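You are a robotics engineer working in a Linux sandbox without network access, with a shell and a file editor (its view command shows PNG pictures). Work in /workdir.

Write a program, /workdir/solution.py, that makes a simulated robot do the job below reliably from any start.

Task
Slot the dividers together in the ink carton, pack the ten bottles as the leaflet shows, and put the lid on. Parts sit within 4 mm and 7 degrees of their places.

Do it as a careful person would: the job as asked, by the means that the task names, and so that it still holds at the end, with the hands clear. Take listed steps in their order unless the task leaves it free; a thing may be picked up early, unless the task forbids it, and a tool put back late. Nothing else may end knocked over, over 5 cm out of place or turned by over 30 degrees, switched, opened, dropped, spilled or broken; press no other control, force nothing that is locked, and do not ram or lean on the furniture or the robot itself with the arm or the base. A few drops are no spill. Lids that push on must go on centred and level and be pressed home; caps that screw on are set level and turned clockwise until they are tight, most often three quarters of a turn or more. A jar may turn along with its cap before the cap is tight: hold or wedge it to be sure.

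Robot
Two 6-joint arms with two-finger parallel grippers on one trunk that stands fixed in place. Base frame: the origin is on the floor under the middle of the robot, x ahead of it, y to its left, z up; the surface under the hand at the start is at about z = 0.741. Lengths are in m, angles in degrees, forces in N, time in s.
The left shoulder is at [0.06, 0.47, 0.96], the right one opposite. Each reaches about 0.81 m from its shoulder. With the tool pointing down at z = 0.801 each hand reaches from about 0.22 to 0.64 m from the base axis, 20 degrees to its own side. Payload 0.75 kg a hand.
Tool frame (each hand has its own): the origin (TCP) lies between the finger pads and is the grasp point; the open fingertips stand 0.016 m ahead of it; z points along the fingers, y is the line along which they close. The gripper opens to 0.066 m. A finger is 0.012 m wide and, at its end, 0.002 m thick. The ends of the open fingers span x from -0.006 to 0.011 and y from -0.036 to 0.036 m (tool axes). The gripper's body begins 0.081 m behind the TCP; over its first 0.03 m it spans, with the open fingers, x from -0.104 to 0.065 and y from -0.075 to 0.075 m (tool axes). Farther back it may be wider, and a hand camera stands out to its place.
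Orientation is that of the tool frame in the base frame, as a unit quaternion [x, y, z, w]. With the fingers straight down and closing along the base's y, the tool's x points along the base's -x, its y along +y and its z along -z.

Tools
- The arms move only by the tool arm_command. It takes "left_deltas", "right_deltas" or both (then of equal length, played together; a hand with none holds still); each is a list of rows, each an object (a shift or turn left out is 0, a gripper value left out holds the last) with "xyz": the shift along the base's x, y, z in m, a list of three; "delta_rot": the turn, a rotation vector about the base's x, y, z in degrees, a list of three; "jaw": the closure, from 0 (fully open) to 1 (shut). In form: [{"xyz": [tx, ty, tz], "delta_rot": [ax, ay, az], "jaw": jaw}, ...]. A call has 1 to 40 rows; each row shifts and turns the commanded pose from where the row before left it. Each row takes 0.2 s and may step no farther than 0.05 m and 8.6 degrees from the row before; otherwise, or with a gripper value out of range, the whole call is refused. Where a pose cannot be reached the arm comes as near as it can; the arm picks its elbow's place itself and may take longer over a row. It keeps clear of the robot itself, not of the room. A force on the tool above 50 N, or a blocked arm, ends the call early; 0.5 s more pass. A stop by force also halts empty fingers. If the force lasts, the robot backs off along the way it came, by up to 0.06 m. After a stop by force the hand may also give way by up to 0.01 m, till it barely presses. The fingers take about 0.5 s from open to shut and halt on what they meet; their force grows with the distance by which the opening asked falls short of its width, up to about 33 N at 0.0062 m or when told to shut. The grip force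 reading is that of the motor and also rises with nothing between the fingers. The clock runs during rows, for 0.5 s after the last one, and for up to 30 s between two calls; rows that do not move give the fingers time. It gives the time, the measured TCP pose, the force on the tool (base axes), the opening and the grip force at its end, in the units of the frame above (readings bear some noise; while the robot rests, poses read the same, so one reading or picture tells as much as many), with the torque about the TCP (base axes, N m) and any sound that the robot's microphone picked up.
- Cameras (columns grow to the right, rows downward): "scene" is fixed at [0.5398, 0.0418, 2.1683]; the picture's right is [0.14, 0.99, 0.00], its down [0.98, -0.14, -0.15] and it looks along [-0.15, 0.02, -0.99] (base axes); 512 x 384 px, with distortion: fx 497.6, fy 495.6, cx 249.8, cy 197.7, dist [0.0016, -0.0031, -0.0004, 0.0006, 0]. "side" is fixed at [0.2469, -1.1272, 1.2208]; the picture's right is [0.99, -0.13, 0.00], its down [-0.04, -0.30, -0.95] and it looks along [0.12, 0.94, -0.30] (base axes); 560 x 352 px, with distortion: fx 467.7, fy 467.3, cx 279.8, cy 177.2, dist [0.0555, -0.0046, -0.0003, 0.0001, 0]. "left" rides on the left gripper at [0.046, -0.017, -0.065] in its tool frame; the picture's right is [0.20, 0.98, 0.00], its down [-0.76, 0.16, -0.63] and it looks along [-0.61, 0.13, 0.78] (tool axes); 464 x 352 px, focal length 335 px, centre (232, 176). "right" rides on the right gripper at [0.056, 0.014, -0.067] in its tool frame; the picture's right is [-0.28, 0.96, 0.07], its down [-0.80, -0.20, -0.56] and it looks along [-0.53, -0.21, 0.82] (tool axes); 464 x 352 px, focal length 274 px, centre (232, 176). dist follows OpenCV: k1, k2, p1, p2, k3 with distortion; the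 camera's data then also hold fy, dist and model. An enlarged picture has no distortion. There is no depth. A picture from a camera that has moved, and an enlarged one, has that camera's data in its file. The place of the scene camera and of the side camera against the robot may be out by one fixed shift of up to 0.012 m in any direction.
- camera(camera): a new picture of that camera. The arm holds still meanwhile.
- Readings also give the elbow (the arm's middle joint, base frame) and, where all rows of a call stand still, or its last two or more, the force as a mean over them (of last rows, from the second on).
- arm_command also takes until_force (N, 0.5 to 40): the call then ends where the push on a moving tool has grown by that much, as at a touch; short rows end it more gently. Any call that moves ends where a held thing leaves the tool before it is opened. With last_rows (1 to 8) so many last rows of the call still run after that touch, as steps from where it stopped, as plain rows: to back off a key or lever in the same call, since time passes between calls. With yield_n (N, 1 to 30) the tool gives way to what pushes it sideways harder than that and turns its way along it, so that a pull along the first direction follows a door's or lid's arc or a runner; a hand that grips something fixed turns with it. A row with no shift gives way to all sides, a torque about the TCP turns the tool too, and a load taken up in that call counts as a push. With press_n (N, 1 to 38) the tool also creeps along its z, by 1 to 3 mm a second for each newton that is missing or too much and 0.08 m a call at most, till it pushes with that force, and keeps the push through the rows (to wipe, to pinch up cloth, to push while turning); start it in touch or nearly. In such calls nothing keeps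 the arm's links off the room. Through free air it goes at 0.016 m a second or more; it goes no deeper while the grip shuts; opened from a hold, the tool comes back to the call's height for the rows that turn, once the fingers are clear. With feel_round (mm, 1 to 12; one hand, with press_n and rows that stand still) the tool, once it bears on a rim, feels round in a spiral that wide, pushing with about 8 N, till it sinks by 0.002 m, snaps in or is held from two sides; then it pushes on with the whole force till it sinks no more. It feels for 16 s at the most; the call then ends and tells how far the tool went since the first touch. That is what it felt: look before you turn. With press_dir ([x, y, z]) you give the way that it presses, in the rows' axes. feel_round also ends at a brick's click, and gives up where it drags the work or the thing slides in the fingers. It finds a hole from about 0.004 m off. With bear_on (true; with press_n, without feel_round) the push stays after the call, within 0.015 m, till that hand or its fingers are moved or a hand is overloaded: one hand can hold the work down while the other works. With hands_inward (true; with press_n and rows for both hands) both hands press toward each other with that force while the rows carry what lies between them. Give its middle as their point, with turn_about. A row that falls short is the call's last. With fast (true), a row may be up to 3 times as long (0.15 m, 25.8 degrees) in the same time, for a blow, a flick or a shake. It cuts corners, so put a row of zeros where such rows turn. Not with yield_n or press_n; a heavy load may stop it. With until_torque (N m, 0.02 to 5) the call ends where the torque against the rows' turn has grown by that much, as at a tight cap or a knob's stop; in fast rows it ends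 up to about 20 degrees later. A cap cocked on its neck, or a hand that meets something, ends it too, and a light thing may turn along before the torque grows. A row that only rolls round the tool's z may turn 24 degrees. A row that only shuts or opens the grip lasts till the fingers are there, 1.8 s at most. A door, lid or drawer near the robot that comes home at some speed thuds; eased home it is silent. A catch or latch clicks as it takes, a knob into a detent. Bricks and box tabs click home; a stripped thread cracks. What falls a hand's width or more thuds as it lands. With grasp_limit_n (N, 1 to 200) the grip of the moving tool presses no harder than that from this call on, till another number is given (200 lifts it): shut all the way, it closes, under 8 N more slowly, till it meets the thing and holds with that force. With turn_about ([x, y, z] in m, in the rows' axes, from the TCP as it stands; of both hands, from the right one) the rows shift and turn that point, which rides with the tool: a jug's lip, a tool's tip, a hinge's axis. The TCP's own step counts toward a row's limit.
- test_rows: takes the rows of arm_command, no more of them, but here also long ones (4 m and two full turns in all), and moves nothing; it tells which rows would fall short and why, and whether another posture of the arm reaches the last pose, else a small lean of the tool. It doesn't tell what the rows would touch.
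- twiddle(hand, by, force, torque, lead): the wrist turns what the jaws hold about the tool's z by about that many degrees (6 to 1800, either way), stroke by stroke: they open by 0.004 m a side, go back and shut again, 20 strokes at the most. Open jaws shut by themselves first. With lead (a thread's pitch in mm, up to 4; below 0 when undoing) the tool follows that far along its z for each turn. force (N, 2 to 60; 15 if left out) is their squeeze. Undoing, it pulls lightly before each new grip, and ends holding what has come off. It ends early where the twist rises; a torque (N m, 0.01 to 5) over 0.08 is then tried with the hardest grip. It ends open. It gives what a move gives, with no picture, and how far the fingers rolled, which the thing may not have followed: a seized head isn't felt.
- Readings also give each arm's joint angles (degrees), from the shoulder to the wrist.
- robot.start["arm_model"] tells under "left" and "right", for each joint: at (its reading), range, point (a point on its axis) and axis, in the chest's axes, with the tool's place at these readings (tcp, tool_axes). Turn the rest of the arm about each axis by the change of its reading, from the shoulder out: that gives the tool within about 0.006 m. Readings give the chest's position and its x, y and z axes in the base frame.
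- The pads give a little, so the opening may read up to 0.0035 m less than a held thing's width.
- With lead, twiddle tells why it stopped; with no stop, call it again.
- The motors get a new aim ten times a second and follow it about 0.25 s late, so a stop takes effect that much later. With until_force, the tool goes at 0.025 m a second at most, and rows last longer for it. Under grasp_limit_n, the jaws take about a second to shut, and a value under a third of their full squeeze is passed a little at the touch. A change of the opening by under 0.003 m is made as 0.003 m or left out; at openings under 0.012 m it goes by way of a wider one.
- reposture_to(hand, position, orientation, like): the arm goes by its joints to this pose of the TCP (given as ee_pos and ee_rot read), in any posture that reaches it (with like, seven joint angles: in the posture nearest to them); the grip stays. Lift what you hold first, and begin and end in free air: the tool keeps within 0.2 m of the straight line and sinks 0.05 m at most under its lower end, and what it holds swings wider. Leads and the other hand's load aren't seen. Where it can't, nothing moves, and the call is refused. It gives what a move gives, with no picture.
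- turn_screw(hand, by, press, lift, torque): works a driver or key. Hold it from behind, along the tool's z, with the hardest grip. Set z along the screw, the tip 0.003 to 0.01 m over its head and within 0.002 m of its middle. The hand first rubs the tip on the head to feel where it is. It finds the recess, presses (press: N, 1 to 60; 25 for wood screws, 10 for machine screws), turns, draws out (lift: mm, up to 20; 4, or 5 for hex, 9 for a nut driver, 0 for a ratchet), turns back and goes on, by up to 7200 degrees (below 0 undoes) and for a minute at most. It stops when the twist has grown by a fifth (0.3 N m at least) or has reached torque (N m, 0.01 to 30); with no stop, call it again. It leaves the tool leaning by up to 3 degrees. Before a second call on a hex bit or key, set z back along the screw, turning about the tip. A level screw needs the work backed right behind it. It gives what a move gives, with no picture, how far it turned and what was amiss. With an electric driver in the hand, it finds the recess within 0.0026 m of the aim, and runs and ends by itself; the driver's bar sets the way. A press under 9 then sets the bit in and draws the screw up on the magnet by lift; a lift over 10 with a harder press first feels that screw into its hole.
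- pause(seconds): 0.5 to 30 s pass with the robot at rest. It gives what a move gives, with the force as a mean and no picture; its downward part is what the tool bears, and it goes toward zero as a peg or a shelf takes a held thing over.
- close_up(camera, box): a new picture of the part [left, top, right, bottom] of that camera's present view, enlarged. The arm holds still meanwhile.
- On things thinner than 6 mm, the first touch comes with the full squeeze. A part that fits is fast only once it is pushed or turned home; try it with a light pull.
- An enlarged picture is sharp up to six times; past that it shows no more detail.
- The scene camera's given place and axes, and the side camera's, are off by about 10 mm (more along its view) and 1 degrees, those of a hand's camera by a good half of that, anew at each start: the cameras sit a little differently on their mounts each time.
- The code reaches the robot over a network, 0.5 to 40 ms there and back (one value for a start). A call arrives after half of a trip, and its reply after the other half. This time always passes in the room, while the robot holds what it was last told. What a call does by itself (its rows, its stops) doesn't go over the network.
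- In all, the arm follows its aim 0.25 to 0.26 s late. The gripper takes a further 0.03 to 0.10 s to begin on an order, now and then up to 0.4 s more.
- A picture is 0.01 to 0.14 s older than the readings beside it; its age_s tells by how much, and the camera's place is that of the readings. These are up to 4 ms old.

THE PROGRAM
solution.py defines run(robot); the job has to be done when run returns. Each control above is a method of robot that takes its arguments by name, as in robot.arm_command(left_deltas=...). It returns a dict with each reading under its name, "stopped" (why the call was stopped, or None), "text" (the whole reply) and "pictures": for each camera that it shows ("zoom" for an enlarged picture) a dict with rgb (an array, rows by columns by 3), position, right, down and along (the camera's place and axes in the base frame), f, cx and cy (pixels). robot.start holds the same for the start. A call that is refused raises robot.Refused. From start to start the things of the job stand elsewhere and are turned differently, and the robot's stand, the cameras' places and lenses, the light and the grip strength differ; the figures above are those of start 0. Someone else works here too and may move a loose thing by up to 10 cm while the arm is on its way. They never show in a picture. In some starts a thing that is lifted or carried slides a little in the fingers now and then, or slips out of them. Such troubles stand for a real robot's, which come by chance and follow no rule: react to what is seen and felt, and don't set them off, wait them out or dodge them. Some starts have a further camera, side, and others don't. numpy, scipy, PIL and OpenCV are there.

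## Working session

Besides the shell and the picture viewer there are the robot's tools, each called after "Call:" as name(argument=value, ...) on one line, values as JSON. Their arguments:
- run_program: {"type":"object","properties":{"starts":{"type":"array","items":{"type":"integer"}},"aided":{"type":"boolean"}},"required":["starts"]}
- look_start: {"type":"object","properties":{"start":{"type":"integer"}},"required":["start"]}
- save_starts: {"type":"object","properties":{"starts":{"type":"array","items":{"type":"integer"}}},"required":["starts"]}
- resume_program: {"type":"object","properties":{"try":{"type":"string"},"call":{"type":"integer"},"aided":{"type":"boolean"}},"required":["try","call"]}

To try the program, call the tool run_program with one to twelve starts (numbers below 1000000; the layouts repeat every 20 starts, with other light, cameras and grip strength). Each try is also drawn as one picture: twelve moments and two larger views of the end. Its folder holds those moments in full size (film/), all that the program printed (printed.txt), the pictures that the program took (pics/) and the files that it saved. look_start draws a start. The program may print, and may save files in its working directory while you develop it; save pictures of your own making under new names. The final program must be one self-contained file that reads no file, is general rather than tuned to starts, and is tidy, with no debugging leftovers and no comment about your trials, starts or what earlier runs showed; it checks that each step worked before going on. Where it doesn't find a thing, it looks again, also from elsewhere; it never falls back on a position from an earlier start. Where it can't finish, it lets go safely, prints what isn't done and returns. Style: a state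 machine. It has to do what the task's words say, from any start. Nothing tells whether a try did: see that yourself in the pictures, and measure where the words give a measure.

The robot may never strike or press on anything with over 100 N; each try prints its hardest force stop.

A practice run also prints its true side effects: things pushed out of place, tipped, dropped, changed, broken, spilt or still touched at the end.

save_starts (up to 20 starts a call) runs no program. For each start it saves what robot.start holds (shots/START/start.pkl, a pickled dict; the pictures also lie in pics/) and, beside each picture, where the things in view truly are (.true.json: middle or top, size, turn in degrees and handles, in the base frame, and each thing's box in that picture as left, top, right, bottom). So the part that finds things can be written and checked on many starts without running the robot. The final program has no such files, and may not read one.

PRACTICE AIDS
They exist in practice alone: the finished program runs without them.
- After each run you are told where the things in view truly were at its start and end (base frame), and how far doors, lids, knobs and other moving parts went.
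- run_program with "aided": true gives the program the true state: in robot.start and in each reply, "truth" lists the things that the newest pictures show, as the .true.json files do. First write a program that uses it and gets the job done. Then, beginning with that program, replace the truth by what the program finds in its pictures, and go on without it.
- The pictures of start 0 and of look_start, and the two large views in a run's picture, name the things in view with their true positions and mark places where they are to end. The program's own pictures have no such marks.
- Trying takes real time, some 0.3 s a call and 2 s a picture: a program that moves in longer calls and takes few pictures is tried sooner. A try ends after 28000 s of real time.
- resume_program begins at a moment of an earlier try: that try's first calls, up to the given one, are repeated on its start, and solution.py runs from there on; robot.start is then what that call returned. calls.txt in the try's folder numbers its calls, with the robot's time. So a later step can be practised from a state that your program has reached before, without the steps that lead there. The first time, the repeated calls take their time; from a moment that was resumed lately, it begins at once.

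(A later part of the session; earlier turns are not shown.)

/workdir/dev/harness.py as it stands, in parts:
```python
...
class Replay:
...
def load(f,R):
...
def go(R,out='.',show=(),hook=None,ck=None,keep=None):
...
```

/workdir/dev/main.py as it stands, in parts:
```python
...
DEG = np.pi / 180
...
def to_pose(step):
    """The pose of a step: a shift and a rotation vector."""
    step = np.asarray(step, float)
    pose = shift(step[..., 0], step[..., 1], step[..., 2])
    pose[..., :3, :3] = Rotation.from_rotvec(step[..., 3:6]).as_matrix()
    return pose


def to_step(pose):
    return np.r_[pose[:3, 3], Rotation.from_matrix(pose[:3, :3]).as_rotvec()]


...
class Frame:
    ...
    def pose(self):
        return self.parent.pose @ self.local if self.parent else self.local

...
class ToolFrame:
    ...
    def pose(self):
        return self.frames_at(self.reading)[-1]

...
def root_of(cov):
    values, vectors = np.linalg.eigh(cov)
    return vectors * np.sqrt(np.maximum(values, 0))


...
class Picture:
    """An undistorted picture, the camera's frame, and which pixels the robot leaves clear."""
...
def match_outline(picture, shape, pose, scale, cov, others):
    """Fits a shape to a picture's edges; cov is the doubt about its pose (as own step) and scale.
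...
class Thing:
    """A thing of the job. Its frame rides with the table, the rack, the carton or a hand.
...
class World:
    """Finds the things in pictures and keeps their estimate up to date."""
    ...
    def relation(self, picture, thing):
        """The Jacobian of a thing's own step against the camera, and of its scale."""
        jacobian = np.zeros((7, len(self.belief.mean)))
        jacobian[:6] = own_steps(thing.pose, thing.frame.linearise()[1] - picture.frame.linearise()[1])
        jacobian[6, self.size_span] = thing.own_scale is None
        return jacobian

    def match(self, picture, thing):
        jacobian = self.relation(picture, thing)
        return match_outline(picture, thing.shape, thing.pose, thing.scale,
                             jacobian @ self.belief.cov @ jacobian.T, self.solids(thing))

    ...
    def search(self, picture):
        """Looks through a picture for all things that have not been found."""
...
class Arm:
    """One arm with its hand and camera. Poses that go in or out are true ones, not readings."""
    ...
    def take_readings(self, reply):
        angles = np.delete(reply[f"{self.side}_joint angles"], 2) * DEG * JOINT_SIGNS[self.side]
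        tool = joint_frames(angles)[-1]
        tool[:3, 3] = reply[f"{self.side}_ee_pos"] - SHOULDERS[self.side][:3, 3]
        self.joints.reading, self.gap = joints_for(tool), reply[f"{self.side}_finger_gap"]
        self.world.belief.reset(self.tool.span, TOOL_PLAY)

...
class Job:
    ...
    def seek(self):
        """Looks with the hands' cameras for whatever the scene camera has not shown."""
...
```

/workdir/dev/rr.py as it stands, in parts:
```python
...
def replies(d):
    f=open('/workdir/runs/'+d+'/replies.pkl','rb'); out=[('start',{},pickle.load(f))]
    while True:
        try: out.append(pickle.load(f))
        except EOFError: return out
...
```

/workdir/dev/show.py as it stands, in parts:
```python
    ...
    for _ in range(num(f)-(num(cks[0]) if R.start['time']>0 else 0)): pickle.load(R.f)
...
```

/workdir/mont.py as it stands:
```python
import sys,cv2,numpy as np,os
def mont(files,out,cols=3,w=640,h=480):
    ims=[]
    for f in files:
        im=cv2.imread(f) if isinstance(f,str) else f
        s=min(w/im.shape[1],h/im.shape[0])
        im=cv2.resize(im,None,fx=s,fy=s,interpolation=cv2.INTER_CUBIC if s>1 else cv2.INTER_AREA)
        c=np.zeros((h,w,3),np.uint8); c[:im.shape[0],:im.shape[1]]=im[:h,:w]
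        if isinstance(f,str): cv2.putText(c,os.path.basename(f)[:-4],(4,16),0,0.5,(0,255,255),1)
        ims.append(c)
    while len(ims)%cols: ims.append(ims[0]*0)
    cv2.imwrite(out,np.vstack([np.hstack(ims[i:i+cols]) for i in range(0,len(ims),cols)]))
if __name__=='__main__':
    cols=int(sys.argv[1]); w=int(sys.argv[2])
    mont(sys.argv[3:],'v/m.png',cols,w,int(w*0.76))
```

```bash
cd /workdir/dev; export OMP_NUM_THREADS=1; cat t_cal2.py ck.py rr.py show.py; grep -h CALIBRATE ../runs/0{2,3}*/log.txt /dev/null -H | sed 's#../runs/##;s#/log.txt##' | cut -c1-140
```

```text
from harness import *
Arm.follow=lambda s,r,touching=False,**o: s.drive(r[-1:],**o)
def drive(s,w,gap=None,rest=0,**o): s.take_readings(s.robot.arm_command()); s.wish=s.joints.reading
Arm.drive=drive
d=sys.argv[1]; out='/tmp/cal/'+os.path.basename(d); os.makedirs(out,exist_ok=True)
t=time.time(); R=Replay(d,43); job=go(R,out); L=open(out+'/log.txt').read().split('\n'); s=''; qs=[]; att=[]
for l in L:
    if 'attempt' in l or 'learnt' in l:
        if qs: att.append(np.mean(qs))
        qs=[.45] if 'attempt' in l else []
    if 'learnt' in l: s+=' %.0f'%(100*max(att))+('x%d'%len(att) if len(att)>1 else '')+('' if 'True' in l else '!'); att=[]
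    if 'see' in l.split()[:1] and qs: qs.append(0 if 'FAIL' in l else float(l.split(' q')[1][:4]))
N,E=compare(job.world,R.start['truth'])
print(d[-3:],'%.0fs'%(time.time()-t),s,'| err',np.sort(norm(E,axis=1))[[len(E)//2,-1]],job.calibrated)
import build; build.build()
from harness import *
def at(run,n):
    d=glob.glob('/workdir/runs/'+run+'*')[0]; R=Replay(d); cks=sorted(glob.glob(d+'/ck/*'),key=lambda f:int(os.path.basename(f).split('_')[0]))
    num=lambda f:int(os.path.basename(f).split('_')[0])
    f=[c for c in cks if num(c)<=n][-1]
    for _ in range(num(f)-(num(cks[0]) if R.start['time']>0 else 0)): pickle.load(R.f)
    job,state=load(f,R); return job,R,state
import pickle,sys
def replies(d):
    f=open('/workdir/runs/'+d+'/replies.pkl','rb'); out=[('start',{},pickle.load(f))]
    while True:
        try: out.append(pickle.load(f))
        except EOFError: return out
if __name__=='__main__':
    L=replies(sys.argv[1]); off=int(sys.argv[2])
    for n in sys.argv[3:]:
        name,kw,r=L[int(n)-off]; print(n,name,str(kw)[:500]); print(r['text'][:1200])
"""show.py RUN call... : replays from the nearest checkpoint with the frozen code path and draws overlays"""
import sys,subprocess
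from ck import *
run=sys.argv[1]; calls=[int(c) for c in sys.argv[2:]]
if len(calls)>1:
    for c in calls: subprocess.run([sys.executable,'show.py',run,str(c)])
else:
    n=calls[0]; d=glob.glob('/workdir/runs/'+run+'*')[0]; R=Replay(d,n); num=lambda f:int(os.path.basename(f).split('_')[0])
    cks=sorted(glob.glob(d+'/ck/*'),key=num); f=[c for c in cks if num(c)<n][-1]
    for _ in range(num(f)-(num(cks[0]) if R.start['time']>0 else 0)): pickle.load(R.f)
    go(R,'/tmp/rp',[n],ck=f); print(*[l[:130] for l in open('/tmp/rp/log.txt') if 'see %d '%n in l],sep='',end='')
if len(calls)>1 or os.environ.get('ONE'): subprocess.run([sys.executable,'mont.py',str(min(len(calls),2 if len(calls)<5 else 3)),'640' if len(calls)<5 else '480']+['/tmp/rp/ov/%03d.png'%c for c in calls],cwd='/workdir')
020_start102:43 t123 CALIBRATE>seek L 223.4 [0 -0.4 0 2.2 2.2 -2.5] [1.1 -0.2 -0.1 -0.7 -0.6 2.4]
020_start103:42 t116 CALIBRATE>seek L 216.6 [0 0 -0.1 1.3 1.9 -2] [0.3 -0.1 -0.5 1 -3.5 -3.9]
020_start113:43 t123 CALIBRATE>seek L 222.7 [-0.5 0 0.3 2 -1.2 -2.9] [0.2 0 -0.2 0 -0.1 0.3]
023_start200:43 t120 CALIBRATE>seek L 220.9 [-1.1 0.1 0 2.6 -4.7 -2.2] [0.1 0.1 0 -0.7 -0.2 -3]
023_start204:41 t112 CALIBRATE>seek L 212 [0.4 0 -0.1 -0.5 1.2 -0.6] [-0.4 0 0.1 2.5 -1.1 -2.3]
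023_start205:42 t120 CALIBRATE>seek L 219.9 [0.2 -0.1 0.3 -1.9 0.7 0] [0.2 0 0.2 -1.7 -1.6 1.6]
023_start206:42 t116 CALIBRATE>seek L 207.3 [-0.5 -0.4 0 2.7 0.9 0.2] [-0.7 -0.5 -0.3 2.8 -0.5 -1.9]
023_start207:43 t116 CALIBRATE>seek L 217.2 [-0.3 -0.2 0.1 1.7 -1.3 -0.6] [-0.9 -0.4 -0.4 3.7 3.4 -0.6]
023_start208:43 t120 CALIBRATE>seek L 221.7 [-0.2 0.1 -0.1 1.5 0.7 -0.5] [0.3 0.5 0 0.2 1.8 -1.8]
023_start209:42 t122 CALIBRATE>seek L 211.6 [-0.5 -0.1 -0.5 1.1 3.3 -3.6] [0.1 1.1 -0.4 2.7 -2.3 -0.4]
023_start210:43 t118 CALIBRATE>seek L 214.7 [0.6 0.3 0 -3.2 0.8 6] [-0.7 0.2 0 0.7 2.2 -1.9]
023_start211:43 t125 CALIBRATE>seek L 208.6 [0.5 0.1 0 -2.4 0.1 3.1] [-0.8 -0.2 -0.1 2.1 2.5 -1]
023_start212:43 t123 CALIBRATE>seek L 212.5 [-0.2 -0.2 0.5 0.9 -0.7 2.5] [1.5 -0.3 -0.2 -4.3 0.6 -0.8]
023_start213:43 t122 CALIBRATE>seek L 222.6 [-0.1 -0.1 0.3 2 -1.2 -2.9] [0.6 0.1 -0.2 0 -0.1 0.2]
023_start214:41 t108 CALIBRATE>seek L 211.7 [-1.6 -0.1 0.1 4.9 -1.2 -4.7] [0.4 0 0.4 -1.7 -1.5 -0.4]
024_start204:41 t117 CALIBRATE>seek L 212.1 [0.5 0 0 -0.5 1.2 -0.6] [-0.3 -0.1 0.2 2.5 -1.1 -2.4]
024_start206:42 t126 CALIBRATE>seek L 207.4 [-0.6 -0.4 0 2.8 0.9 0.1] [-0.7 -0.5 -0.3 2.8 -0.5 -1.9]
030_start300:42 t128 CALIBRATE>seek L 220.9 [-0.5 0.1 -0.1 2.7 -4.7 -2.3] [0.7 0.2 0 -0.7 -0.2 -3.1]
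030_start301:42 t122 CALIBRATE>seek L 212.3 [0.5 -0.3 0.4 0.1 0.2 -2.5] [-0.6 0.2 0.1 4 0.2 0.2]
030_start302:51 t166 CALIBRATE>seek L 223.5 [-1.5 -0.2 0 2.2 2.3 -2.6] [-0.8 0.1 -0.8 -0.4 -0.7 2.8]
030_start303:42 t128 CALIBRATE>seek L 216.7 [-0.4 -0.2 -0.1 1.3 2 -2.1] [-0.1 -0.3 -0.3 1 -3.6 -3.9]
030_start305:42 t135 CALIBRATE>seek L 219.4 [0.5 -0.2 0.3 -1.9 0.7 0.1] [0.5 0 0.1 -1.8 -1.6 1.4]
030_start308:42 t129 CALIBRATE>seek L 221.3 [-0.8 -0.2 0.1 1.4 0.7 -0.4] [-0.3 0.3 0.1 0.2 1.8 -1.7]
030_start309:42 t133 CALIBRATE>seek L 212.3 [0.4 -0.1 0.2 -0.1 2 -2.4] [-0.8 0.2 0.1 2.7 -2.6 -0.4]
030_start311:43 t134 CALIBRATE>seek L 209.1 [0.4 0.1 -0.1 -2.4 0.1 3] [-0.9 -0.3 -0.1 2.1 2.4 -1]
030_start314:41 t118 CALIBRATE>seek L 211.8 [-1.1 -0.1 0.2 4.8 -1.2 -4.7] [0.8 0 0.3 -1.7 -1.4 -0.6]
030_start315:43 t136 CALIBRATE>seek L 209.2 [0.6 0 -0.4 -3.5 2.4 -0.1] [0 -0.2 -0.1 -1.3 -0.4 0]
030_start316:43 t129 CALIBRATE>seek L 209.8 [-2 -0.1 -0.3 5.5 -2.6 1.1] [-0.7 0.2 0.2 2.1 0 0]
030_start317:43 t129 CALIBRATE>seek L 208.3 [1 0.5 0.3 -3 -0.4 -0.2] [0.3 0.2 -0.1 -0.6 -0.7 -1.8]
```

```bash
cd /workdir/dev; export OMP_NUM_THREADS=1; cat dbg.py; cat > t_cal3.py <<'E'
from harness import *
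Arm.follow=lambda s,r,touching=False,**o: s.drive(r[-1:],**o)
def drive(s,w,gap=None,rest=0,**o):
    while True:
        s.take_readings(s.robot.arm_command()); s.wish=s.joints.reading
        p=s.robot.f.tell(); n=pickle.load(s.robot.f); s.robot.f.seek(p)
        if not (n[0]=='arm_command' and s.side+'_deltas' in n[1]): break
Arm.drive=drive
d=sys.argv[1]; out='/tmp/cal/'+os.path.basename(d); os.makedirs(out,exist_ok=True)
def hook(job,P):
    f=World.learn_camera
    def g(s,p):
        r=f(s,p); A=[a for a in job.arms if a.camera is p.frame][0]; B=s.belief; sd=np.sqrt(np.diag(B.cov))
        print(R.n,A.side[0],r,'j',B.mean[A.joints.span]/DEG,sd[A.joints.span]/DEG,'cam',B.mean[A.camera.span]/U,'sh',(B.mean[A.joints.shoulder.span]/U)[:5],'z %.1f'%(s.table.pose[2,3]*1000)); return r
    World.learn_camera=g
R=Replay(d,int(sys.argv[2])); job=go(R,out,hook=hook)
E
python3 t_cal3.py ../runs/030_start302 51 | sed 's/  */ /g;s/\[ /[/g' & python3 t_cal3.py ../runs/020_start102 43 | sed 's/  */ /g;s/\[ /[/g' > /tmp/o2; wait; echo; cat /tmp/o2
```

```text
import sys; sys.path[:0]=['/workdir/dev','/workdir']
import main
from main import *
def overlay(w,p,things=None,k=2,crop=None):
    im=cv2.resize(p.rgb.clip(0,255).astype('u1')[...,::-1].copy(),None,fx=k,fy=k,interpolation=cv2.INTER_CUBIC)
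    for c in cv2.findContours(p.clear,cv2.RETR_LIST,cv2.CHAIN_APPROX_SIMPLE)[0]: cv2.polylines(im,[(c*k).astype('i4')],True,(255,0,255))
    allp=[]
    for t in things or [t for t in w.things if t.found and t.shape is not LEAFLET]:
        o=Outline(p,t.shape,t.pose,w.scale,w.solids(t))
        if not len(o.pixels): continue
        off,st=p.edges_across(o.pixels,o.normals,o.signs,5); f,s=closest_edges(off,st,np.zeros(len(off)),2*np.hypot(.35,.15e-3*o.per_metre))
        for q,g in zip(o.pixels,s):
            u,v=((q+.5)*k).astype(int); im[max(v,0):v+1,max(u,0):u+1]=(0,255,0) if g>0.35 else (255,255,0) if g>0.12 else (255,0,255)
        allp.append(o.pixels)
    if crop and allp:
        a=np.vstack(allp)*k; lo=np.maximum(a.min(0)-crop,0).astype(int); hi=(a.max(0)+crop).astype(int); im=im[lo[1]:hi[1],lo[0]:hi[0]]
    return im
def compare(w,truth,rigid=True):
    A=[];B=[];N=[]
    for t in w.things:
        c=[u for u in truth if u['name'].split()[-1]==t.name.split()[-1] and ('divider' not in t.name or u['name']==t.name)]
        if not t.found or not c: continue
        h={'carton':CARTON_SIZE[2],'divider':CARD_HEIGHT,'bottle':BOTTLE_HEIGHT}[t.name.split()[-1]]
        p=(t.pose@w.sized(z=h/2))[:3,3]; u=min(c,key=lambda u:norm(u['centre']-p)); A.append(p);B.append(u['centre']);N.append(t.name)
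    A=np.array(A);B=np.array(B)
    if rigid:
        R=Rotation.align_vectors(B-B.mean(0),A-A.mean(0))[0]; A=R.apply(A-A.mean(0))+B.mean(0)
    return N,(A-B)*1000
14 l True j [-0.5 0.2 -0.1 2.2 1.9 -1.1] [0.6 0.5 0.5 0.5 0.8 0.9] cam [-2.1 -2.3 3.8 -0.1 -0.1 0.3] sh [7.9 -4.2 0.1 0.2 0.0] z 742.6
16 l True j [-1.2 0.1 -0.0 2.3 2.2 -2.6] [0.4 0.4 0.4 0.2 0.6 0.3] cam [-1.7 -2.4 3.7 -0.2 -0.4 0.2] sh [8.3 -3.4 0.3 0.1 0.1] z 742.8
18 l True j [-1.7 0.0 -0.0 2.3 2.2 -2.6] [0.4 0.3 0.2 0.1 0.1 0.1] cam [-1.6 -2.4 3.6 -0.2 -0.4 0.2] sh [12.0 -3.8 -0.5 0.1 0.1] z 742.9
20 l True j [-1.7 0.0 -0.1 2.3 2.2 -2.6] [0.3 0.3 0.2 0.1 0.1 0.1] cam [-1.6 -2.3 3.7 -0.2 -0.4 0.2] sh [11.6 -3.6 -0.5 0.2 0.1] z 742.8
22 l True j [-1.7 -0.1 -0.1 2.2 2.3 -2.6] [0.3 0.2 0.1 0.1 0.1 0.1] cam [-1.6 -2.3 3.7 -0.1 -0.4 0.2] sh [12.0 -3.3 -0.5 0.2 0.2] z 742.8
25 l True j [-1.7 -0.2 -0.0 2.2 2.3 -2.6] [0.3 0.2 0.1 0.0 0.0 0.1] cam [-1.6 -2.3 3.7 -0.2 -0.4 0.2] sh [12.2 -3.5 -0.4 0.3 0.2] z 742.8
27 l True j [-1.7 -0.2 0.0 2.2 2.3 -2.6] [0.3 0.2 0.1 0.0 0.0 0.1] cam [-1.7 -2.3 3.7 -0.2 -0.4 0.2] sh [12.4 -3.7 -0.4 0.3 0.2] z 742.9
30 r True j [-0.5 -0.4 -0.3 -0.3 0.5 3.5] [0.6 0.4 0.4 0.5 0.5 0.7] cam [4.5 2.1 5.7 -0.4 0.8 -0.4] sh [-7.0 -0.2 0.6 0.1 -0.3] z 742.5
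32 r True j [-0.4 -0.2 -0.7 -0.6 0.2 3.7] [0.3 0.4 0.3 0.1 0.4 0.4] cam [4.1 2.3 5.6 -0.2 1.0 -0.4] sh [-10.4 -0.2 0.7 -0.0 -0.1] z 742.6
34 r False j [-0.4 -0.2 -0.7 -0.6 0.2 3.7] [0.3 0.4 0.3 0.1 0.4 0.4] cam [4.1 2.3 5.6 -0.2 1.0 -0.4] sh [-10.4 -0.2 0.7 -0.0 -0.1] z 742.6
36 r False j [-0.4 -0.2 -0.7 -0.6 0.2 3.7] [0.3 0.4 0.3 0.1 0.4 0.4] cam [4.1 2.3 5.6 -0.2 1.0 -0.4] sh [-10.4 -0.2 0.7 -0.0 -0.1] z 742.6
38 r True j [-1.6 -0.3 -0.3 -0.6 -1.0 2.2] [0.2 0.3 0.2 0.1 0.2 0.1] cam [4.5 2.0 5.6 -0.5 0.9 -0.3] sh [-15.9 1.9 3.9 -0.4 0.5] z 740.4
41 r True j [-1.5 0.1 -0.6 -0.7 -0.7 2.4] [0.2 0.3 0.1 0.1 0.1 0.1] cam [4.6 2.1 5.5 -0.4 0.8 -0.3] sh [-16.2 0.6 3.5 -0.0 0.3] z 740.6
43 r False j [-1.5 0.1 -0.6 -0.7 -0.7 2.4] [0.2 0.3 0.1 0.1 0.1 0.1] cam [4.6 2.1 5.5 -0.4 0.8 -0.3] sh [-16.2 0.6 3.5 -0.0 0.3] z 740.6
45 r True j [-1.4 0.1 -0.6 -0.7 -0.7 2.4] [0.2 0.3 0.1 0.1 0.1 0.1] cam [4.6 2.1 5.5 -0.5 0.8 -0.3] sh [-15.8 0.0 3.5 -0.1 0.3] z 740.6
47 r True j [-1.4 0.1 -0.6 -0.7 -0.7 2.4] [0.2 0.2 0.1 0.0 0.1 0.1] cam [4.6 2.1 5.5 -0.5 0.8 -0.3] sh [-15.9 0.2 3.5 -0.1 0.4] z 740.6
49 r False j [-1.4 0.1 -0.6 -0.7 -0.7 2.4] [0.2 0.2 0.1 0.0 0.1 0.1] cam [4.6 2.1 5.5 -0.5 0.8 -0.3] sh [-15.9 0.2 3.5 -0.1 0.4] z 740.6
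51 r True j [-0.8 0.1 -0.8 -0.4 -0.7 2.8] [0.2 0.1 0.1 0.0 0.1 0.1] cam [4.3 2.4 5.0 -0.3 1.1 -0.2] sh [-15.0 -3.3 3.2 -0.4 0.3] z 741.1

14 l True j [0.5 -0.0 0.2 2.1 2.0 -1.6] [0.7 0.5 0.5 0.5 0.8 1.0] cam [-1.6 -3.1 0.0 0.3 -0.3 -0.2] sh [-5.4 3.6 -0.2 -0.1 0.0] z 745.3
14 Setback: the left arm has no free way.
14 Setback: the left arm has no free way.
14 Setback: the left arm has no free way.
14 Setback: the left arm has no free way.
14 Setback: the left arm has no free way.
14 Setback: the left arm has no free way.
14 Setback: the left arm has no free way.
14 Setback: the left arm has no free way.
14 Setback: the left arm has no free way.
14 Setback: the left arm has no free way.
14 Not done, not in place: long divider, short divider, short divider, short divider, short divider, blue bottle, blue bottle, red bottle, red bottle, blue bottle, red bottle, blue bottle, red bottle, black bottle, black bottle, lid.
```

```bash
cd /workdir/dev; export OMP_NUM_THREADS=1; sed -e "s#; return r\$#; R.n in (14,27,32,38,51) and print(*[n[:3]+str(e) for n,e in zip(*compare(s,R.start['truth']))]); return r#" t_cal3.py > t_cal4.py;  python3 t_cal4.py ../runs/030_start302 51 | sed 's/  */ /g;s/\[ /[/g' | grep '^car'; ONE=1 python3 - <<'E'
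import subprocess
subprocess.run('python3 mont.py 2 640 runs/030_start302/ov/034.png runs/030_start302/ov/036.png runs/030_start302/ov/043.png runs/030_start302/ov/049.png',shell=True,cwd='/workdir')
E
```

```text
car[-0.3 -0.5 0.0] lon[-0.1 -0.1 -0.1] sho[0.1 -0.5 0.0] sho[0.0 -0.5 0.1] sho[0.1 -0.9 0.0] sho[0.1 -0.8 -0.0] blu[0.1 -0.4 0.0] blu[-0.4 0.8 -0.0] red[-0.2 0.4 0.0] blu[0.0 0.5 -0.0] red[0.1 0.5 -0.0] red[-0.2 0.6 -0.0] red[0.1 0.2 -0.0] blu[0.4 -0.2 -0.0] bla[0.3 -0.1 0.0] bla[0.1 0.9 -0.0]
car[-0.2 -0.4 -0.0] lon[0.1 0.2 -0.2] sho[0.0 -0.2 0.0] sho[-0.0 -0.1 0.1] sho[-0.1 -0.6 0.2] sho[-0.0 -0.4 0.0] blu[0.1 -0.2 -0.1] blu[-0.5 0.5 -0.0] red[-0.0 0.3 0.0] blu[-0.0 0.4 0.0] red[0.1 0.3 0.0] red[-0.2 0.4 0.0] red[0.2 -0.2 0.1] blu[0.2 -0.1 -0.1] bla[0.3 -0.2 -0.1] bla[0.0 0.4 -0.0]
car[-0.3 -0.4 -0.0] lon[0.1 0.2 -0.2] sho[0.0 -0.2 0.0] sho[-0.0 -0.1 0.1] sho[-0.1 -0.6 0.2] sho[-0.0 -0.5 0.0] blu[0.1 -0.2 -0.1] blu[-0.5 0.5 -0.0] red[-0.1 0.3 0.0] blu[-0.0 0.4 0.0] red[0.1 0.3 0.0] red[-0.2 0.4 0.0] red[0.2 -0.2 0.1] blu[0.2 -0.1 -0.1] bla[0.3 -0.2 -0.1] bla[0.0 0.5 -0.0]
car[-0.2 -0.4 -0.0] lon[0.1 0.6 -0.2] sho[-0.0 0.1 0.0] sho[-0.0 0.3 0.1] sho[-0.2 -0.3 0.2] sho[-0.1 -0.1 0.0] blu[0.0 -0.1 -0.1] blu[-0.5 0.1 -0.1] red[0.2 0.2 0.0] blu[-0.2 0.2 0.1] red[0.1 0.1 0.0] red[0.0 0.1 -0.0] red[0.5 -0.6 0.1] blu[0.0 -0.1 -0.0] bla[0.3 -0.1 -0.1] bla[-0.2 -0.1 0.0]
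car[-0.2 -0.4 -0.1] lon[0.1 0.5 -0.2] sho[0.0 0.0 0.0] sho[-0.0 0.2 0.1] sho[-0.2 -0.3 0.2] sho[-0.1 -0.2 0.0] blu[0.1 -0.1 -0.1] blu[-0.6 0.2 0.1] red[0.1 0.2 -0.0] blu[-0.1 0.2 0.0] red[0.2 0.1 -0.0] red[-0.1 0.3 -0.1] red[0.4 -0.4 0.2] blu[0.1 -0.1 -0.0] bla[0.3 -0.1 -0.1] bla[-0.1 -0.0 -0.1]
```

View /workdir/v/m.png

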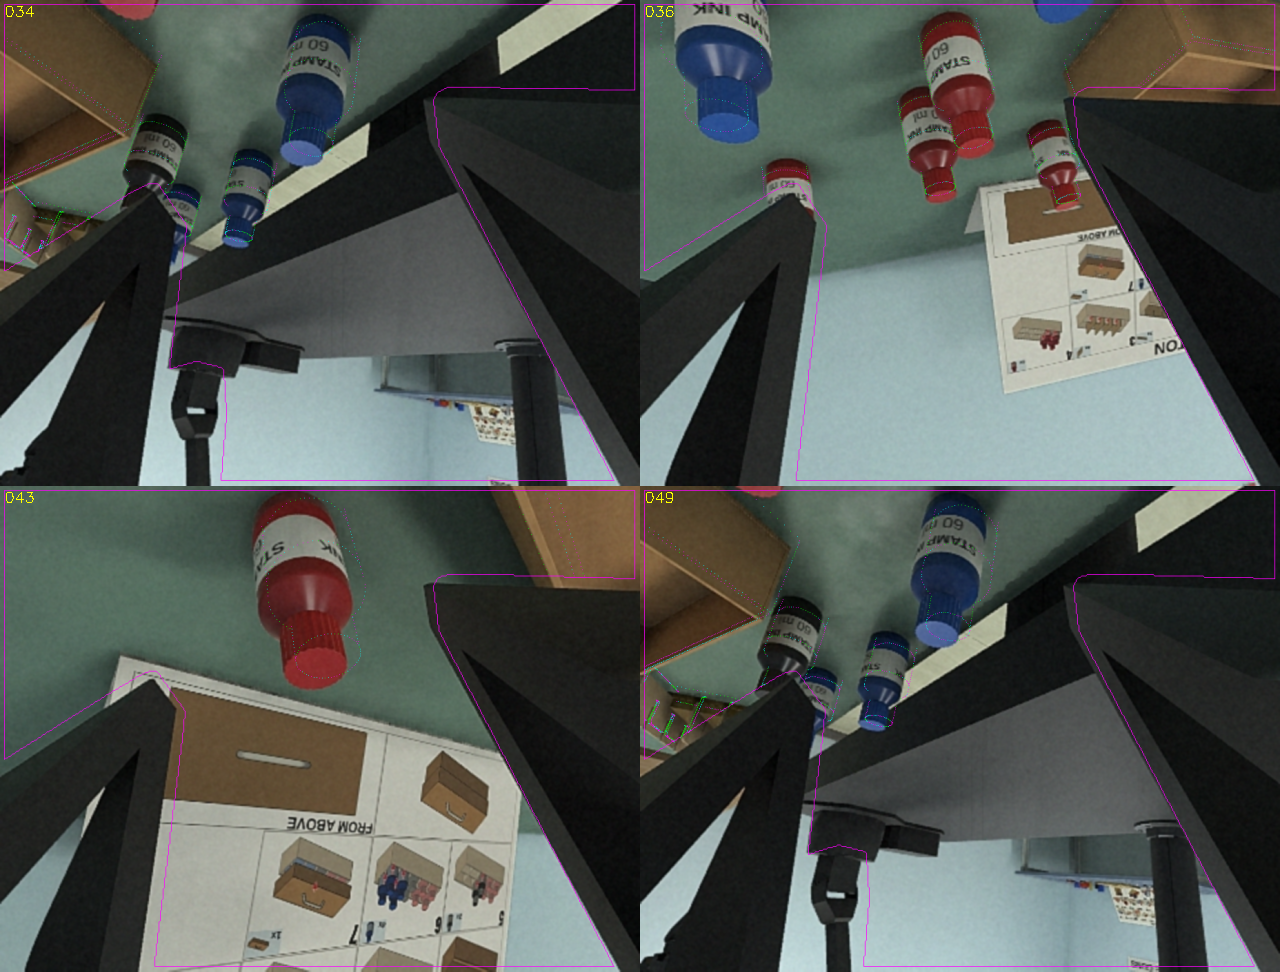

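```bash
cd /workdir/dev; export OMP_NUM_THREADS=1; for d in ../runs/02[03]* ../runs/030*; do echo -n "${d: -3} "; grep 'fingers' $d/log.txt | grep see | awk '{printf "%s ", $4}'; grep 'fingers' $d/log.txt | grep see | sed -n '1p;3p' | sed 's/.*n[0-9]* \[/[/;s/ sd.*//' | tr '\n' ' '; echo; done; cat t_f1.py | head -40
```

```text
102 q1.00 q0.98 q0.98 q0.95 [-2.1 2.6 -2.4 -0.5 -0.2 0] [-2.5 -4.5 -0.6 -0.2 -0.5 0.5] 
103 q0.99 q0.98 q0.97 q0.93 [0.9 7.9 -8.6 -0.4 0.1 -0.2] [-7.7 -7.6 0.4 0.3 -0.2 -0.2] 
113 q0.99 q0.94 q0.98 q0.99 [-10.7 2.6 7.4 -0.4 -0.5 0.4] [-0.7 -0.9 7.7 -0.4 -0.1 0.2] 
200 q0.99 q0.98 q0.99 q0.98 [0 0.8 0.4 0.5 -0.6 -0.3] [-1 8.2 -1.3 -0.1 -0.2 0.1] 
204 q0.99 q0.96 q0.80 q0.76 [-2.4 -0.7 0.1 0.4 -0.3 -0.5] [-12.3 -3.5 5.9 -0.2 -0.3 -0.6] 
205 q0.99 q0.96 q0.99 q0.99 [0 -5.1 0 0.3 -0.3 -0.1] [-0.2 0.9 -3.3 -0.4 0.1 -0.1] 
206 q0.99 q0.97 q0.99 q0.99 [-2 -3.9 3 0 0.1 0.2] [-1.6 -1 5.8 0.2 0.1 -0.4] 
207 q0.99 q0.94 q0.98 q0.99 [3.6 1.6 -0.4 0.3 0.1 -0.2] [0.2 -1.7 0.7 0 0.1 0] 
208 q0.99 q0.99 q0.96 q0.99 [0.6 -0.3 4.2 0.1 -0.3 0.1] [2.5 1.8 -8.3 -0.2 -0.2 -0.1] 
209 q0.98 q0.96 q0.78 q0.77 [2.1 3.7 7 0.2 0.1 0] [7.3 6.9 -8.8 0 0.1 0] 
210 q0.98 q0.98 q0.96 q0.95 [-1.3 -8.8 -2.1 0.1 -0.5 -0.1] [5.5 -5 -3.4 0.8 0.1 -0.5] 
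211 q0.99 q0.97 q0.99 q0.95 [1.5 -6.6 3.1 0.1 0 0.4] [0.9 6.3 -0.8 -0.7 0.6 -0.1] 
212 q0.99 q0.98 q0.98 q0.99 [-4.4 -3.8 5.9 0.3 -0.1 0.6] [-0.1 6.7 -0.5 -0.1 -0.3 -0.6] 
213 q0.99 q0.98 q0.99 q0.99 [4.6 0.3 -3.4 -0.2 -0.1 0.6] [2.1 -4.1 -2.1 0.1 0.2 0.1] 
214 q0.98 q0.92 q0.92 q0.98 [2.8 -7.1 -4 0.5 0 0] [6.1 -6.8 -12.1 0 0.5 -0.1] 
300 q0.99 q0.97 q0.98 q0.99 [0.3 2.6 3.4 0.1 -0.2 0.1] [-5.8 -1.2 8.2 0.1 -0.2 -0.4] 
301 q0.95 q0.92 q0.94 q0.97 [-6.9 0.4 7.2 0.3 -0.2 -0.3] [-5.2 -2.6 11.4 0 -0.3 0.1] 
302 q1.00 q0.94 q0.86 q0.85 [1.1 2 -4.3 0 0.2 -0.4] [7.2 -3.5 -2.6 0.3 0.5 0.8] 
303 q0.98 q0.91 q0.99 q0.94 [-6.8 0.9 3.8 0.4 -0.3 -0.2] [0.9 2.1 -4.3 -0.2 -0.1 -0.1] 
305 q0.99 q0.97 q0.96 q0.98 [-1.9 -0.2 -2 0 0.3 -0.4] [0.9 2.4 2.4 -0.1 -0.2 -0.2] 
308 q0.99 q0.99 q0.94 q0.97 [1.1 -0.9 -3.3 -0.4 -0.1 0.2] [3.8 0 -2 -0.1 -0.2 -0.2] 
309 q0.85 q0.86 q0.95 q0.99 [4.7 0.4 -0.6 0 0 -1.2] [-4 0.2 -3.4 0.3 -0.3 -0.2] 
311 q0.99 q0.98 q0.99 q0.97 [-4.9 -0.7 -0.9 0.3 -0.1 0.1] [-0.7 -4.1 -5.3 0.1 -0.2 -0.4] 
314 q0.98 q0.93 q0.97 q0.97 [2.4 1 -11.9 0.1 -0.5 0.3] [6.1 2 0.7 -0.1 0.4 0.3] 
315 q0.97 q0.99 q0.97 q0.99 [0.6 -2.7 -1.6 0 0.1 -0.3] [9.2 1.7 -4 0.1 0.3 -0.3] 
316 q0.98 q0.98 q0.97 q0.94 [0.6 6.6 3.3 -0.1 0.1 0.2] [-5.6 -3 7.8 -0.1 0.2 0.3] 
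317 q0.99 q0.97 q0.96 q0.99 [-2 0.8 0.2 0 0.1 0.1] [0.4 0.4 2 -0.3 0.3 0] 
from ck import *
for run,n in (('023_start205',882),('023_start205',1456),('023_start205',2106),('020_start102',363)):
    job,R,state=at(run,n); w=job.world; t=time.time()
    if state=='survey': job.survey()
    print(run,n,state,'%.0fs'%(time.time()-t),'missing',[t.name for t in w.things if not t.found],[(b.name,(b.pose@w.sized(z=42))[:3,3]*1000) for b in w.bottles if b.is_lying and b.found],[u['centre'] for u in R.truth if 'bottle' in u['name'] and u['tilt']>20])
    for b in [b for b in w.bottles if b.is_lying and b.found]+[None]:
        t=time.time()
        try:
            if b: m=job.planner.detour([b],w.carton.pose@job.next_step()[1])
            else: job.choose(); m=job.move
        except Setback as e: print(e); continue
        print('   %.0fs'%(time.time()-t),m and (m.arm.side,m.thing.name,m.thing.is_lying,round(m.cost,1),m.thing.pose[:2,3]*1000,m.place[:3,3]*1000,m.seat is not None,'tilt %.0f'%(180-tilt_of(m.grip)/DEG)))
```

```bash
cd /workdir/dev; export OMP_NUM_THREADS=1; ls ../shots | tr '\n' ' '; cat > t_fing.py <<'E'
from harness import *
import itertools
def shots(d):
    f=open(d+'/replies.pkl','rb'); st=pickle.load(f); seen=set()
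    for k in range(45):
        n,kw,r=pickle.load(f)
        if n=='close_up' and kw['camera'] in('left','right') and kw['camera'] not in seen: seen.add(kw['camera']); yield st,kw['camera'],r['pictures']['zoom']
class Rb: pass
for d in sys.argv[1:]:
    for st,side,shot in shots(d):
        r=Rb(); r.start=st; job=Job(r); A=job.arms[side=='right']; w=job.world; p=Picture(shot,A.camera); th=Thing(w,'fingers',OPEN_FINGERS,A.tool)
        t=time.time(); ms=[w.match(p,th) for _ in range(10)]; J=w.relation(p,th); cov=J@w.belief.cov@J.T
        root=root_of(cov)[:6]
        m2=[match_outline(p,th.shape,th.pose@to_pose(0.7*root@RANDOM.standard_normal(7)),1.0,cov,[]) for _ in range(10)]
        b=max(filter(None,ms+m2),key=lambda m:m.quality)
        print(d[-3:],side[0],' '.join('%.0f'%(100*m.quality) for m in ms),'|',' '.join('%.0f'%(100*m.quality) if m else '--' for m in m2),to_step(inv(th.pose)@b.pose)/U,'%.1fs'%(time.time()-t))
E
python3 t_fing.py ../runs/023* > /tmp/o1 & python3 t_fing.py ../runs/030* >/tmp/o2; wait; cat /tmp/o1 /tmp/o2 | sed 's/  */ /g;s/\[ /[/g'
```

```text
0 1 10 11 12 13 14 15 16 17 18 19 2 3 4 5 6 7 8 9 200 l 99 99 99 99 99 99 99 99 99 99 | 99 99 99 99 99 99 99 99 99 99 [0.0 0.9 0.3 0.6 -0.7 -0.1] 0.6s
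200 r 99 99 99 99 99 99 99 99 99 99 | 99 87 91 99 52 98 99 98 99 98 [-1.0 8.2 -1.3 -0.0 -0.3 0.2] 0.6s
204 l 99 99 99 99 99 99 99 99 99 99 | 99 99 99 99 75 99 99 99 99 99 [-2.5 -0.8 0.1 0.3 -0.4 -0.7] 0.6s
204 r 98 98 98 98 98 98 98 98 98 80 | 98 98 67 63 98 56 98 98 79 98 [-11.3 -2.3 3.4 -0.4 -0.1 0.1] 0.6s
205 l 99 99 99 99 99 99 99 99 99 99 | 99 99 99 99 99 99 99 99 99 99 [0.0 -5.1 0.0 0.4 -0.4 -0.0] 0.6s
205 r 99 99 99 99 99 99 99 99 99 99 | 99 99 98 99 98 99 99 99 99 99 [-0.2 0.8 -3.3 -0.6 0.0 -0.3] 0.6s
206 l 99 99 99 99 99 99 99 99 99 99 | 98 99 99 99 99 99 84 98 99 99 [-2.0 -3.9 3.0 0.0 0.1 0.2] 0.6s
206 r 99 99 99 99 99 99 99 99 99 99 | 99 99 99 99 99 99 85 99 99 99 [-1.6 -1.0 5.8 0.2 0.2 -0.4] 0.6s
207 l 99 99 99 99 99 99 99 99 99 99 | 69 78 99 99 99 99 99 99 99 99 [3.6 1.6 -0.5 0.4 0.1 -0.1] 0.6s
207 r 98 98 98 98 98 98 98 98 98 98 | 98 98 98 98 98 98 98 98 98 98 [0.2 -1.7 0.7 -0.0 0.1 -0.0] 0.6s
208 l 99 99 99 99 99 99 99 99 99 99 | 99 99 99 99 99 99 99 99 99 99 [0.6 -0.3 4.2 0.1 -0.4 0.1] 0.6s
208 r 96 96 96 96 96 96 96 96 96 96 | 96 96 96 96 96 96 65 32 88 96 [2.5 1.8 -8.3 -0.2 -0.2 -0.1] 0.5s
209 l 98 98 98 98 98 98 98 98 98 98 | 98 86 85 98 98 98 86 46 98 98 [2.2 3.8 7.0 0.3 0.1 0.1] 0.6s
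209 r 77 77 77 78 78 78 77 77 77 77 | 53 81 99 98 98 98 98 82 99 98 [6.5 5.8 -6.0 0.5 -0.2 -0.3] 0.6s
210 l 98 98 98 98 98 98 98 98 98 98 | 97 98 98 98 74 52 97 98 98 98 [-1.3 -8.8 -2.1 -0.1 -0.5 -0.3] 0.6s
210 r 96 96 96 96 83 96 96 96 96 96 | 95 95 83 95 66 96 96 63 64 95 [5.5 -5.0 -3.4 0.8 0.1 -0.5] 0.6s
211 l 99 99 99 98 99 99 99 99 99 99 | 98 98 98 98 55 98 98 99 98 99 [1.5 -6.6 3.0 0.2 -0.1 0.4] 0.6s
211 r 99 99 99 99 99 99 99 99 99 99 | 53 68 99 98 99 99 99 99 99 99 [1.0 6.2 -0.8 -0.9 0.6 -0.2] 0.5s
212 l 99 99 99 99 99 99 99 99 99 99 | 99 99 99 99 99 98 99 99 99 72 [-4.4 -3.7 5.9 0.4 -0.1 0.7] 0.6s
212 r 98 98 98 98 98 98 98 98 98 98 | 99 99 81 99 98 99 98 99 98 98 [-0.1 6.6 -0.5 -0.4 -0.6 -0.8] 0.5s
213 l 99 99 99 99 99 99 99 99 99 99 | 99 99 99 83 99 98 99 99 99 99 [4.6 0.3 -3.4 -0.1 -0.2 0.6] 0.5s
213 r 99 99 99 99 99 99 99 99 99 99 | 99 99 99 99 99 99 98 98 84 99 [2.1 -4.1 -2.1 0.2 0.2 0.2] 0.5s
214 l 98 98 98 98 98 98 98 98 98 98 | 98 98 98 98 71 98 98 98 97 98 [2.8 -7.1 -4.0 0.6 0.0 0.1] 0.6s
214 r 92 92 92 92 92 92 92 92 92 92 | 64 64 92 64 92 93 92 93 92 92 [6.1 -6.8 -12.0 0.1 0.7 0.0] 0.5s
300 l 99 99 99 99 99 99 99 99 99 99 | 99 99 99 99 99 99 99 99 99 86 [0.3 2.6 3.3 0.2 -0.2 0.1] 0.6s
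300 r 98 98 98 98 98 98 98 98 98 98 | 98 97 98 98 98 98 98 98 85 98 [-5.8 -1.2 8.1 -0.0 -0.2 -0.5] 0.6s
301 l 95 95 95 95 95 95 95 95 95 95 | 95 95 95 95 95 95 95 95 95 95 [-6.9 0.4 7.2 0.3 -0.2 -0.4] 0.6s
301 r 94 94 94 94 94 94 94 94 94 94 | 85 94 94 94 85 68 94 94 94 94 [-5.2 -2.5 11.5 0.2 -0.4 0.2] 0.6s
302 l 100 100 100 100 100 100 100 100 100 100 | 99 99 100 100 99 66 85 99 99 100 [1.1 2.0 -4.3 -0.0 0.1 -0.4] 0.6s
302 r 86 86 99 86 86 86 86 86 86 86 | 99 86 86 86 99 99 86 86 85 69 [5.6 -6.7 3.1 0.5 0.4 -0.3] 0.6s
303 l 98 98 98 98 98 98 98 98 98 98 | 97 69 98 98 98 98 76 34 98 73 [-6.8 1.0 3.8 0.5 -0.4 -0.1] 0.6s
303 r 99 99 99 99 99 99 99 99 99 99 | 99 99 99 98 99 99 99 99 99 99 [0.9 2.0 -4.3 -0.2 -0.1 -0.1] 0.6s
305 l 99 99 99 99 99 99 99 99 99 99 | 99 98 98 98 99 99 98 99 98 99 [-1.9 -0.3 -1.9 -0.1 0.4 -0.6] 0.6s
305 r 96 96 96 96 96 96 96 96 96 96 | 96 96 96 67 96 96 96 96 96 96 [0.9 2.4 2.4 -0.2 -0.3 -0.2] 0.6s
308 l 99 99 99 99 99 99 99 99 99 99 | 98 98 99 99 99 99 99 99 98 99 [1.1 -1.0 -3.2 -0.5 -0.2 0.1] 0.6s
308 r 94 94 94 94 94 94 94 94 94 94 | 94 94 94 94 94 94 94 94 94 94 [3.8 -0.1 -2.0 -0.3 -0.0 -0.4] 0.6s
309 l 99 99 99 99 99 99 99 99 99 99 | 85 98 98 98 85 85 98 98 85 98 [2.9 3.5 5.0 -0.2 -0.1 -0.0] 0.6s
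309 r 95 95 95 95 95 95 95 95 95 95 | 95 95 45 95 95 95 95 95 95 95 [-4.0 0.2 -3.4 0.3 -0.3 -0.2] 0.6s
311 l 99 99 99 99 99 99 99 99 99 99 | 98 99 80 98 98 98 98 99 99 99 [-4.9 -0.7 -0.9 0.4 -0.0 0.2] 0.6s
311 r 99 99 99 99 99 99 99 99 99 99 | 99 99 99 95 98 99 99 58 99 99 [-0.6 -4.2 -5.4 -0.0 -0.1 -0.5] 0.6s
314 l 98 98 98 98 98 98 98 98 98 98 | 98 98 98 97 97 98 98 97 97 98 [2.4 1.1 -12.0 0.3 -0.6 0.4] 0.6s
314 r 97 97 97 97 97 97 97 97 97 97 | 38 97 97 97 97 97 97 97 97 97 [6.1 2.0 0.7 -0.0 0.4 0.4] 0.6s
315 l 97 97 97 97 97 97 97 97 97 97 | 97 97 97 97 97 97 97 97 97 97 [0.6 -2.8 -1.5 -0.1 0.1 -0.4] 0.6s
315 r 97 97 97 97 97 97 97 97 97 97 | 84 97 97 65 97 97 97 97 97 97 [9.2 1.7 -4.0 0.1 0.3 -0.3] 0.6s
316 l 85 98 98 98 98 98 98 98 98 98 | 98 98 98 85 98 98 98 98 85 98 [0.7 6.6 3.3 0.0 0.0 0.3] 0.6s
316 r 97 97 97 97 97 97 97 97 97 97 | 97 97 97 97 51 70 97 97 81 97 [-5.6 -3.0 7.8 -0.1 0.2 0.3] 0.6s
317 l 99 99 99 99 99 99 99 99 99 99 | 99 99 99 99 99 99 99 99 99 99 [-2.0 0.8 0.2 0.0 0.2 0.2] 0.6s
317 r 96 96 96 96 96 96 96 96 96 96 | 96 95 96 96 95 96 96 96 96 96 [0.4 0.4 1.9 -0.4 0.3 -0.1] 0.6s
```

```bash
cd /workdir/dev; cat > qs.py <<'E'
import glob,re,sys,collections,numpy as np
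Q=collections.defaultdict(list)
for a in sys.argv[1:]:
  for d in glob.glob('/workdir/runs/'+a+'*'):
    pend=[]; cur=''
    for l in open(d+'/log.txt'):
        m=re.match(r'\s*see (\d+) (.*) q(\S+) n(\d+)',l)
        if m: pend.append((m[2],float(m[3]),int(m[4]),d[-3:]+':'+m[1]))
        m=re.match(r'\d+ t\d+ ([A-Z_]+)>',l)
        if m:
            for n,q,c,w in pend:
                if m[1]!='CALIBRATE': Q[(re.sub('(red|blue|black) ','',n),m[1], 'own' if n==cur else '')].append((q,c,w))
            pend=[]
            m=re.search(r'>(inspect|steady) \w+ (.*) cost',l)
            if m: cur=m[2]
for k in sorted(Q):
    v=sorted(Q[k]); q=np.array([x[0] for x in v])
    if len(v)>=5: print('%-32s %4d'%(' '.join(k),len(v)),(100*np.percentile(q,[0,1,5,25,50,75])).astype(int),' '.join('%s(%.0f,n%d)'%(w,100*q,c) for q,c,w in v[:3]))
E
python3 qs.py 030_start30[018] 030_start31
```

```text
bottle ALIGN                      119 [65 66 70 79 84 86] 314:460(65,n50) 308:538(66,n48) 300:501(67,n50)
bottle ALIGN own                  251 [61 70 77 82 85 88] 316:389(61,n136) 316:392(63,n138) 316:425(68,n38)
bottle INSPECT own                100 [70 73 77 83 86 87] 301:509(70,n139) 308:374(74,n198) 316:410(75,n162)
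bottle SURVEY                      36 [76 77 81 85 87 90] 315:137(76,n205) 315:137(81,n206) 301:333(82,n204)
bottle SURVEY own                   6 [82 82 82 82 84 88] 300:309(82,n204) 301:435(82,n204) 300:487(84,n205)
bottle VERIFY                     176 [66 68 72 80 83 88] 300:466(66,n110) 316:528(68,n40) 308:524(68,n72)
bottle VERIFY own                 194 [63 74 77 81 85 88] 308:400(63,n128) 300:440(74,n122) 308:428(75,n69)
carton ALIGN                      133 [47 53 64 85 88 92] 316:572(47,n187) 317:592(52,n67) 316:568(56,n296)
carton ALIGN own                   14 [83 83 86 89 90 93] 315:77(83,n98) 311:96(88,n39) 301:78(88,n63)
carton INSPECT own                  8 [81 81 84 90 92 94] 314:64(81,n345) 315:67(90,n272) 300:45(91,n256)
carton STAND_UP                    10 [83 83 83 88 91 93] 317:116(83,n117) 314:115(85,n74) 300:97(88,n62)
carton STEADY                       6 [93 93 93 93 94 96] 316:125(93,n189) 308:127(93,n228) 315:189(93,n288)
carton STRAIGHTEN                  18 [86 86 88 91 93 94] 301:112(86,n152) 314:107(89,n159) 316:109(90,n137)
carton SURVEY                       7 [80 80 80 84 88 88] 300:487(80,n658) 300:309(83,n689) 315:137(85,n701)
carton VERIFY                     120 [76 78 81 85 88 91] 317:300(76,n117) 314:534(78,n426) 314:420(80,n194)
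carton VERIFY own                   8 [82 82 85 92 94 94] 314:82(82,n339) 300:66(92,n256) 311:106(92,n299)
lid ALIGN own                      44 [64 64 69 73 81 86] 301:702(64,n119) 308:572(64,n422) 317:555(69,n137)
lid INSPECT own                     8 [87 87 87 90 92 95] 314:536(87,n328) 301:688(89,n300) 300:594(91,n298)
lid SURVEY                          7 [84 84 84 86 90 90] 300:309(84,n584) 300:487(84,n584) 315:137(88,n584)
lid VERIFY own                      8 [84 84 84 89 91 93] 314:571(84,n324) 300:622(86,n324) 301:722(90,n319)
long divider ALIGN                 85 [70 70 76 83 88 92] 314:163(70,n373) 308:476(71,n112) 314:136(73,n465)
long divider ALIGN own             18 [57 58 59 64 67 69] 314:100(58,n141) 314:97(60,n139) 315:100(62,n147)
long divider INSPECT own           19 [69 69 69 71 75 78] 315:89(69,n459) 315:89(69,n529) 317:87(70,n440)
long divider STAND_UP own          11 [56 57 61 73 75 78] 315:170(56,n277) 314:115(67,n345) 311:149(73,n159)
long divider STEADY                 6 [68 68 69 74 77 79] 308:127(68,n196) 316:125(74,n155) 301:127(75,n172)
long divider STRAIGHTEN own        18 [57 58 58 65 71 75] 314:107(58,n139) 314:109(59,n142) 311:141(63,n163)
long divider SURVEY                 8 [70 70 70 71 73 78] 317:12(70,n772) 300:12(71,n741) 301:12(72,n780)
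long divider VERIFY               112 [73 74 77 85 89 93] 314:147(73,n468) 315:223(74,n345) 314:175(74,n348)
long divider VERIFY own             8 [64 64 66 72 74 76] 314:119(64,n342) 315:185(71,n365) 301:124(73,n388)
rack INSPECT                       41 [60 63 70 75 78 81] 314:121(60,n156) 316:133(69,n143) 317:87(70,n79)
rack SURVEY                         7 [85 85 85 85 85 86] 301:333(85,n319) 301:383(85,n319) 301:435(85,n319)
rack TAKE_UP                       39 [52 56 65 76 79 81] 314:94(52,n48) 315:97(65,n37) 300:75(65,n42)
short divider ALIGN               151 [78 81 83 88 92 95] 316:514(78,n36) 300:249(81,n26) 317:570(81,n26)
short divider ALIGN own           110 [68 68 72 79 86 93] 314:133(68,n95) 314:136(68,n104) 314:187(70,n104)
short divider INSPECT              27 [74 75 82 91 92 95] 317:87(74,n87) 315:89(80,n165) 317:87(89,n192)
short divider INSPECT own         110 [74 76 79 88 90 91] 317:130(74,n155) 316:133(76,n201) 314:177(77,n201)
short divider SURVEY               32 [75 75 78 82 86 87] 301:12(75,n253) 308:12(77,n184) 308:12(80,n186)
short divider VERIFY              215 [78 79 81 89 92 95] 314:534(78,n49) 308:428(79,n83) 308:524(79,n102)
short divider VERIFY own           74 [79 80 82 91 95 97] 314:236(79,n112) 314:236(81,n173) 317:242(81,n175)
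```

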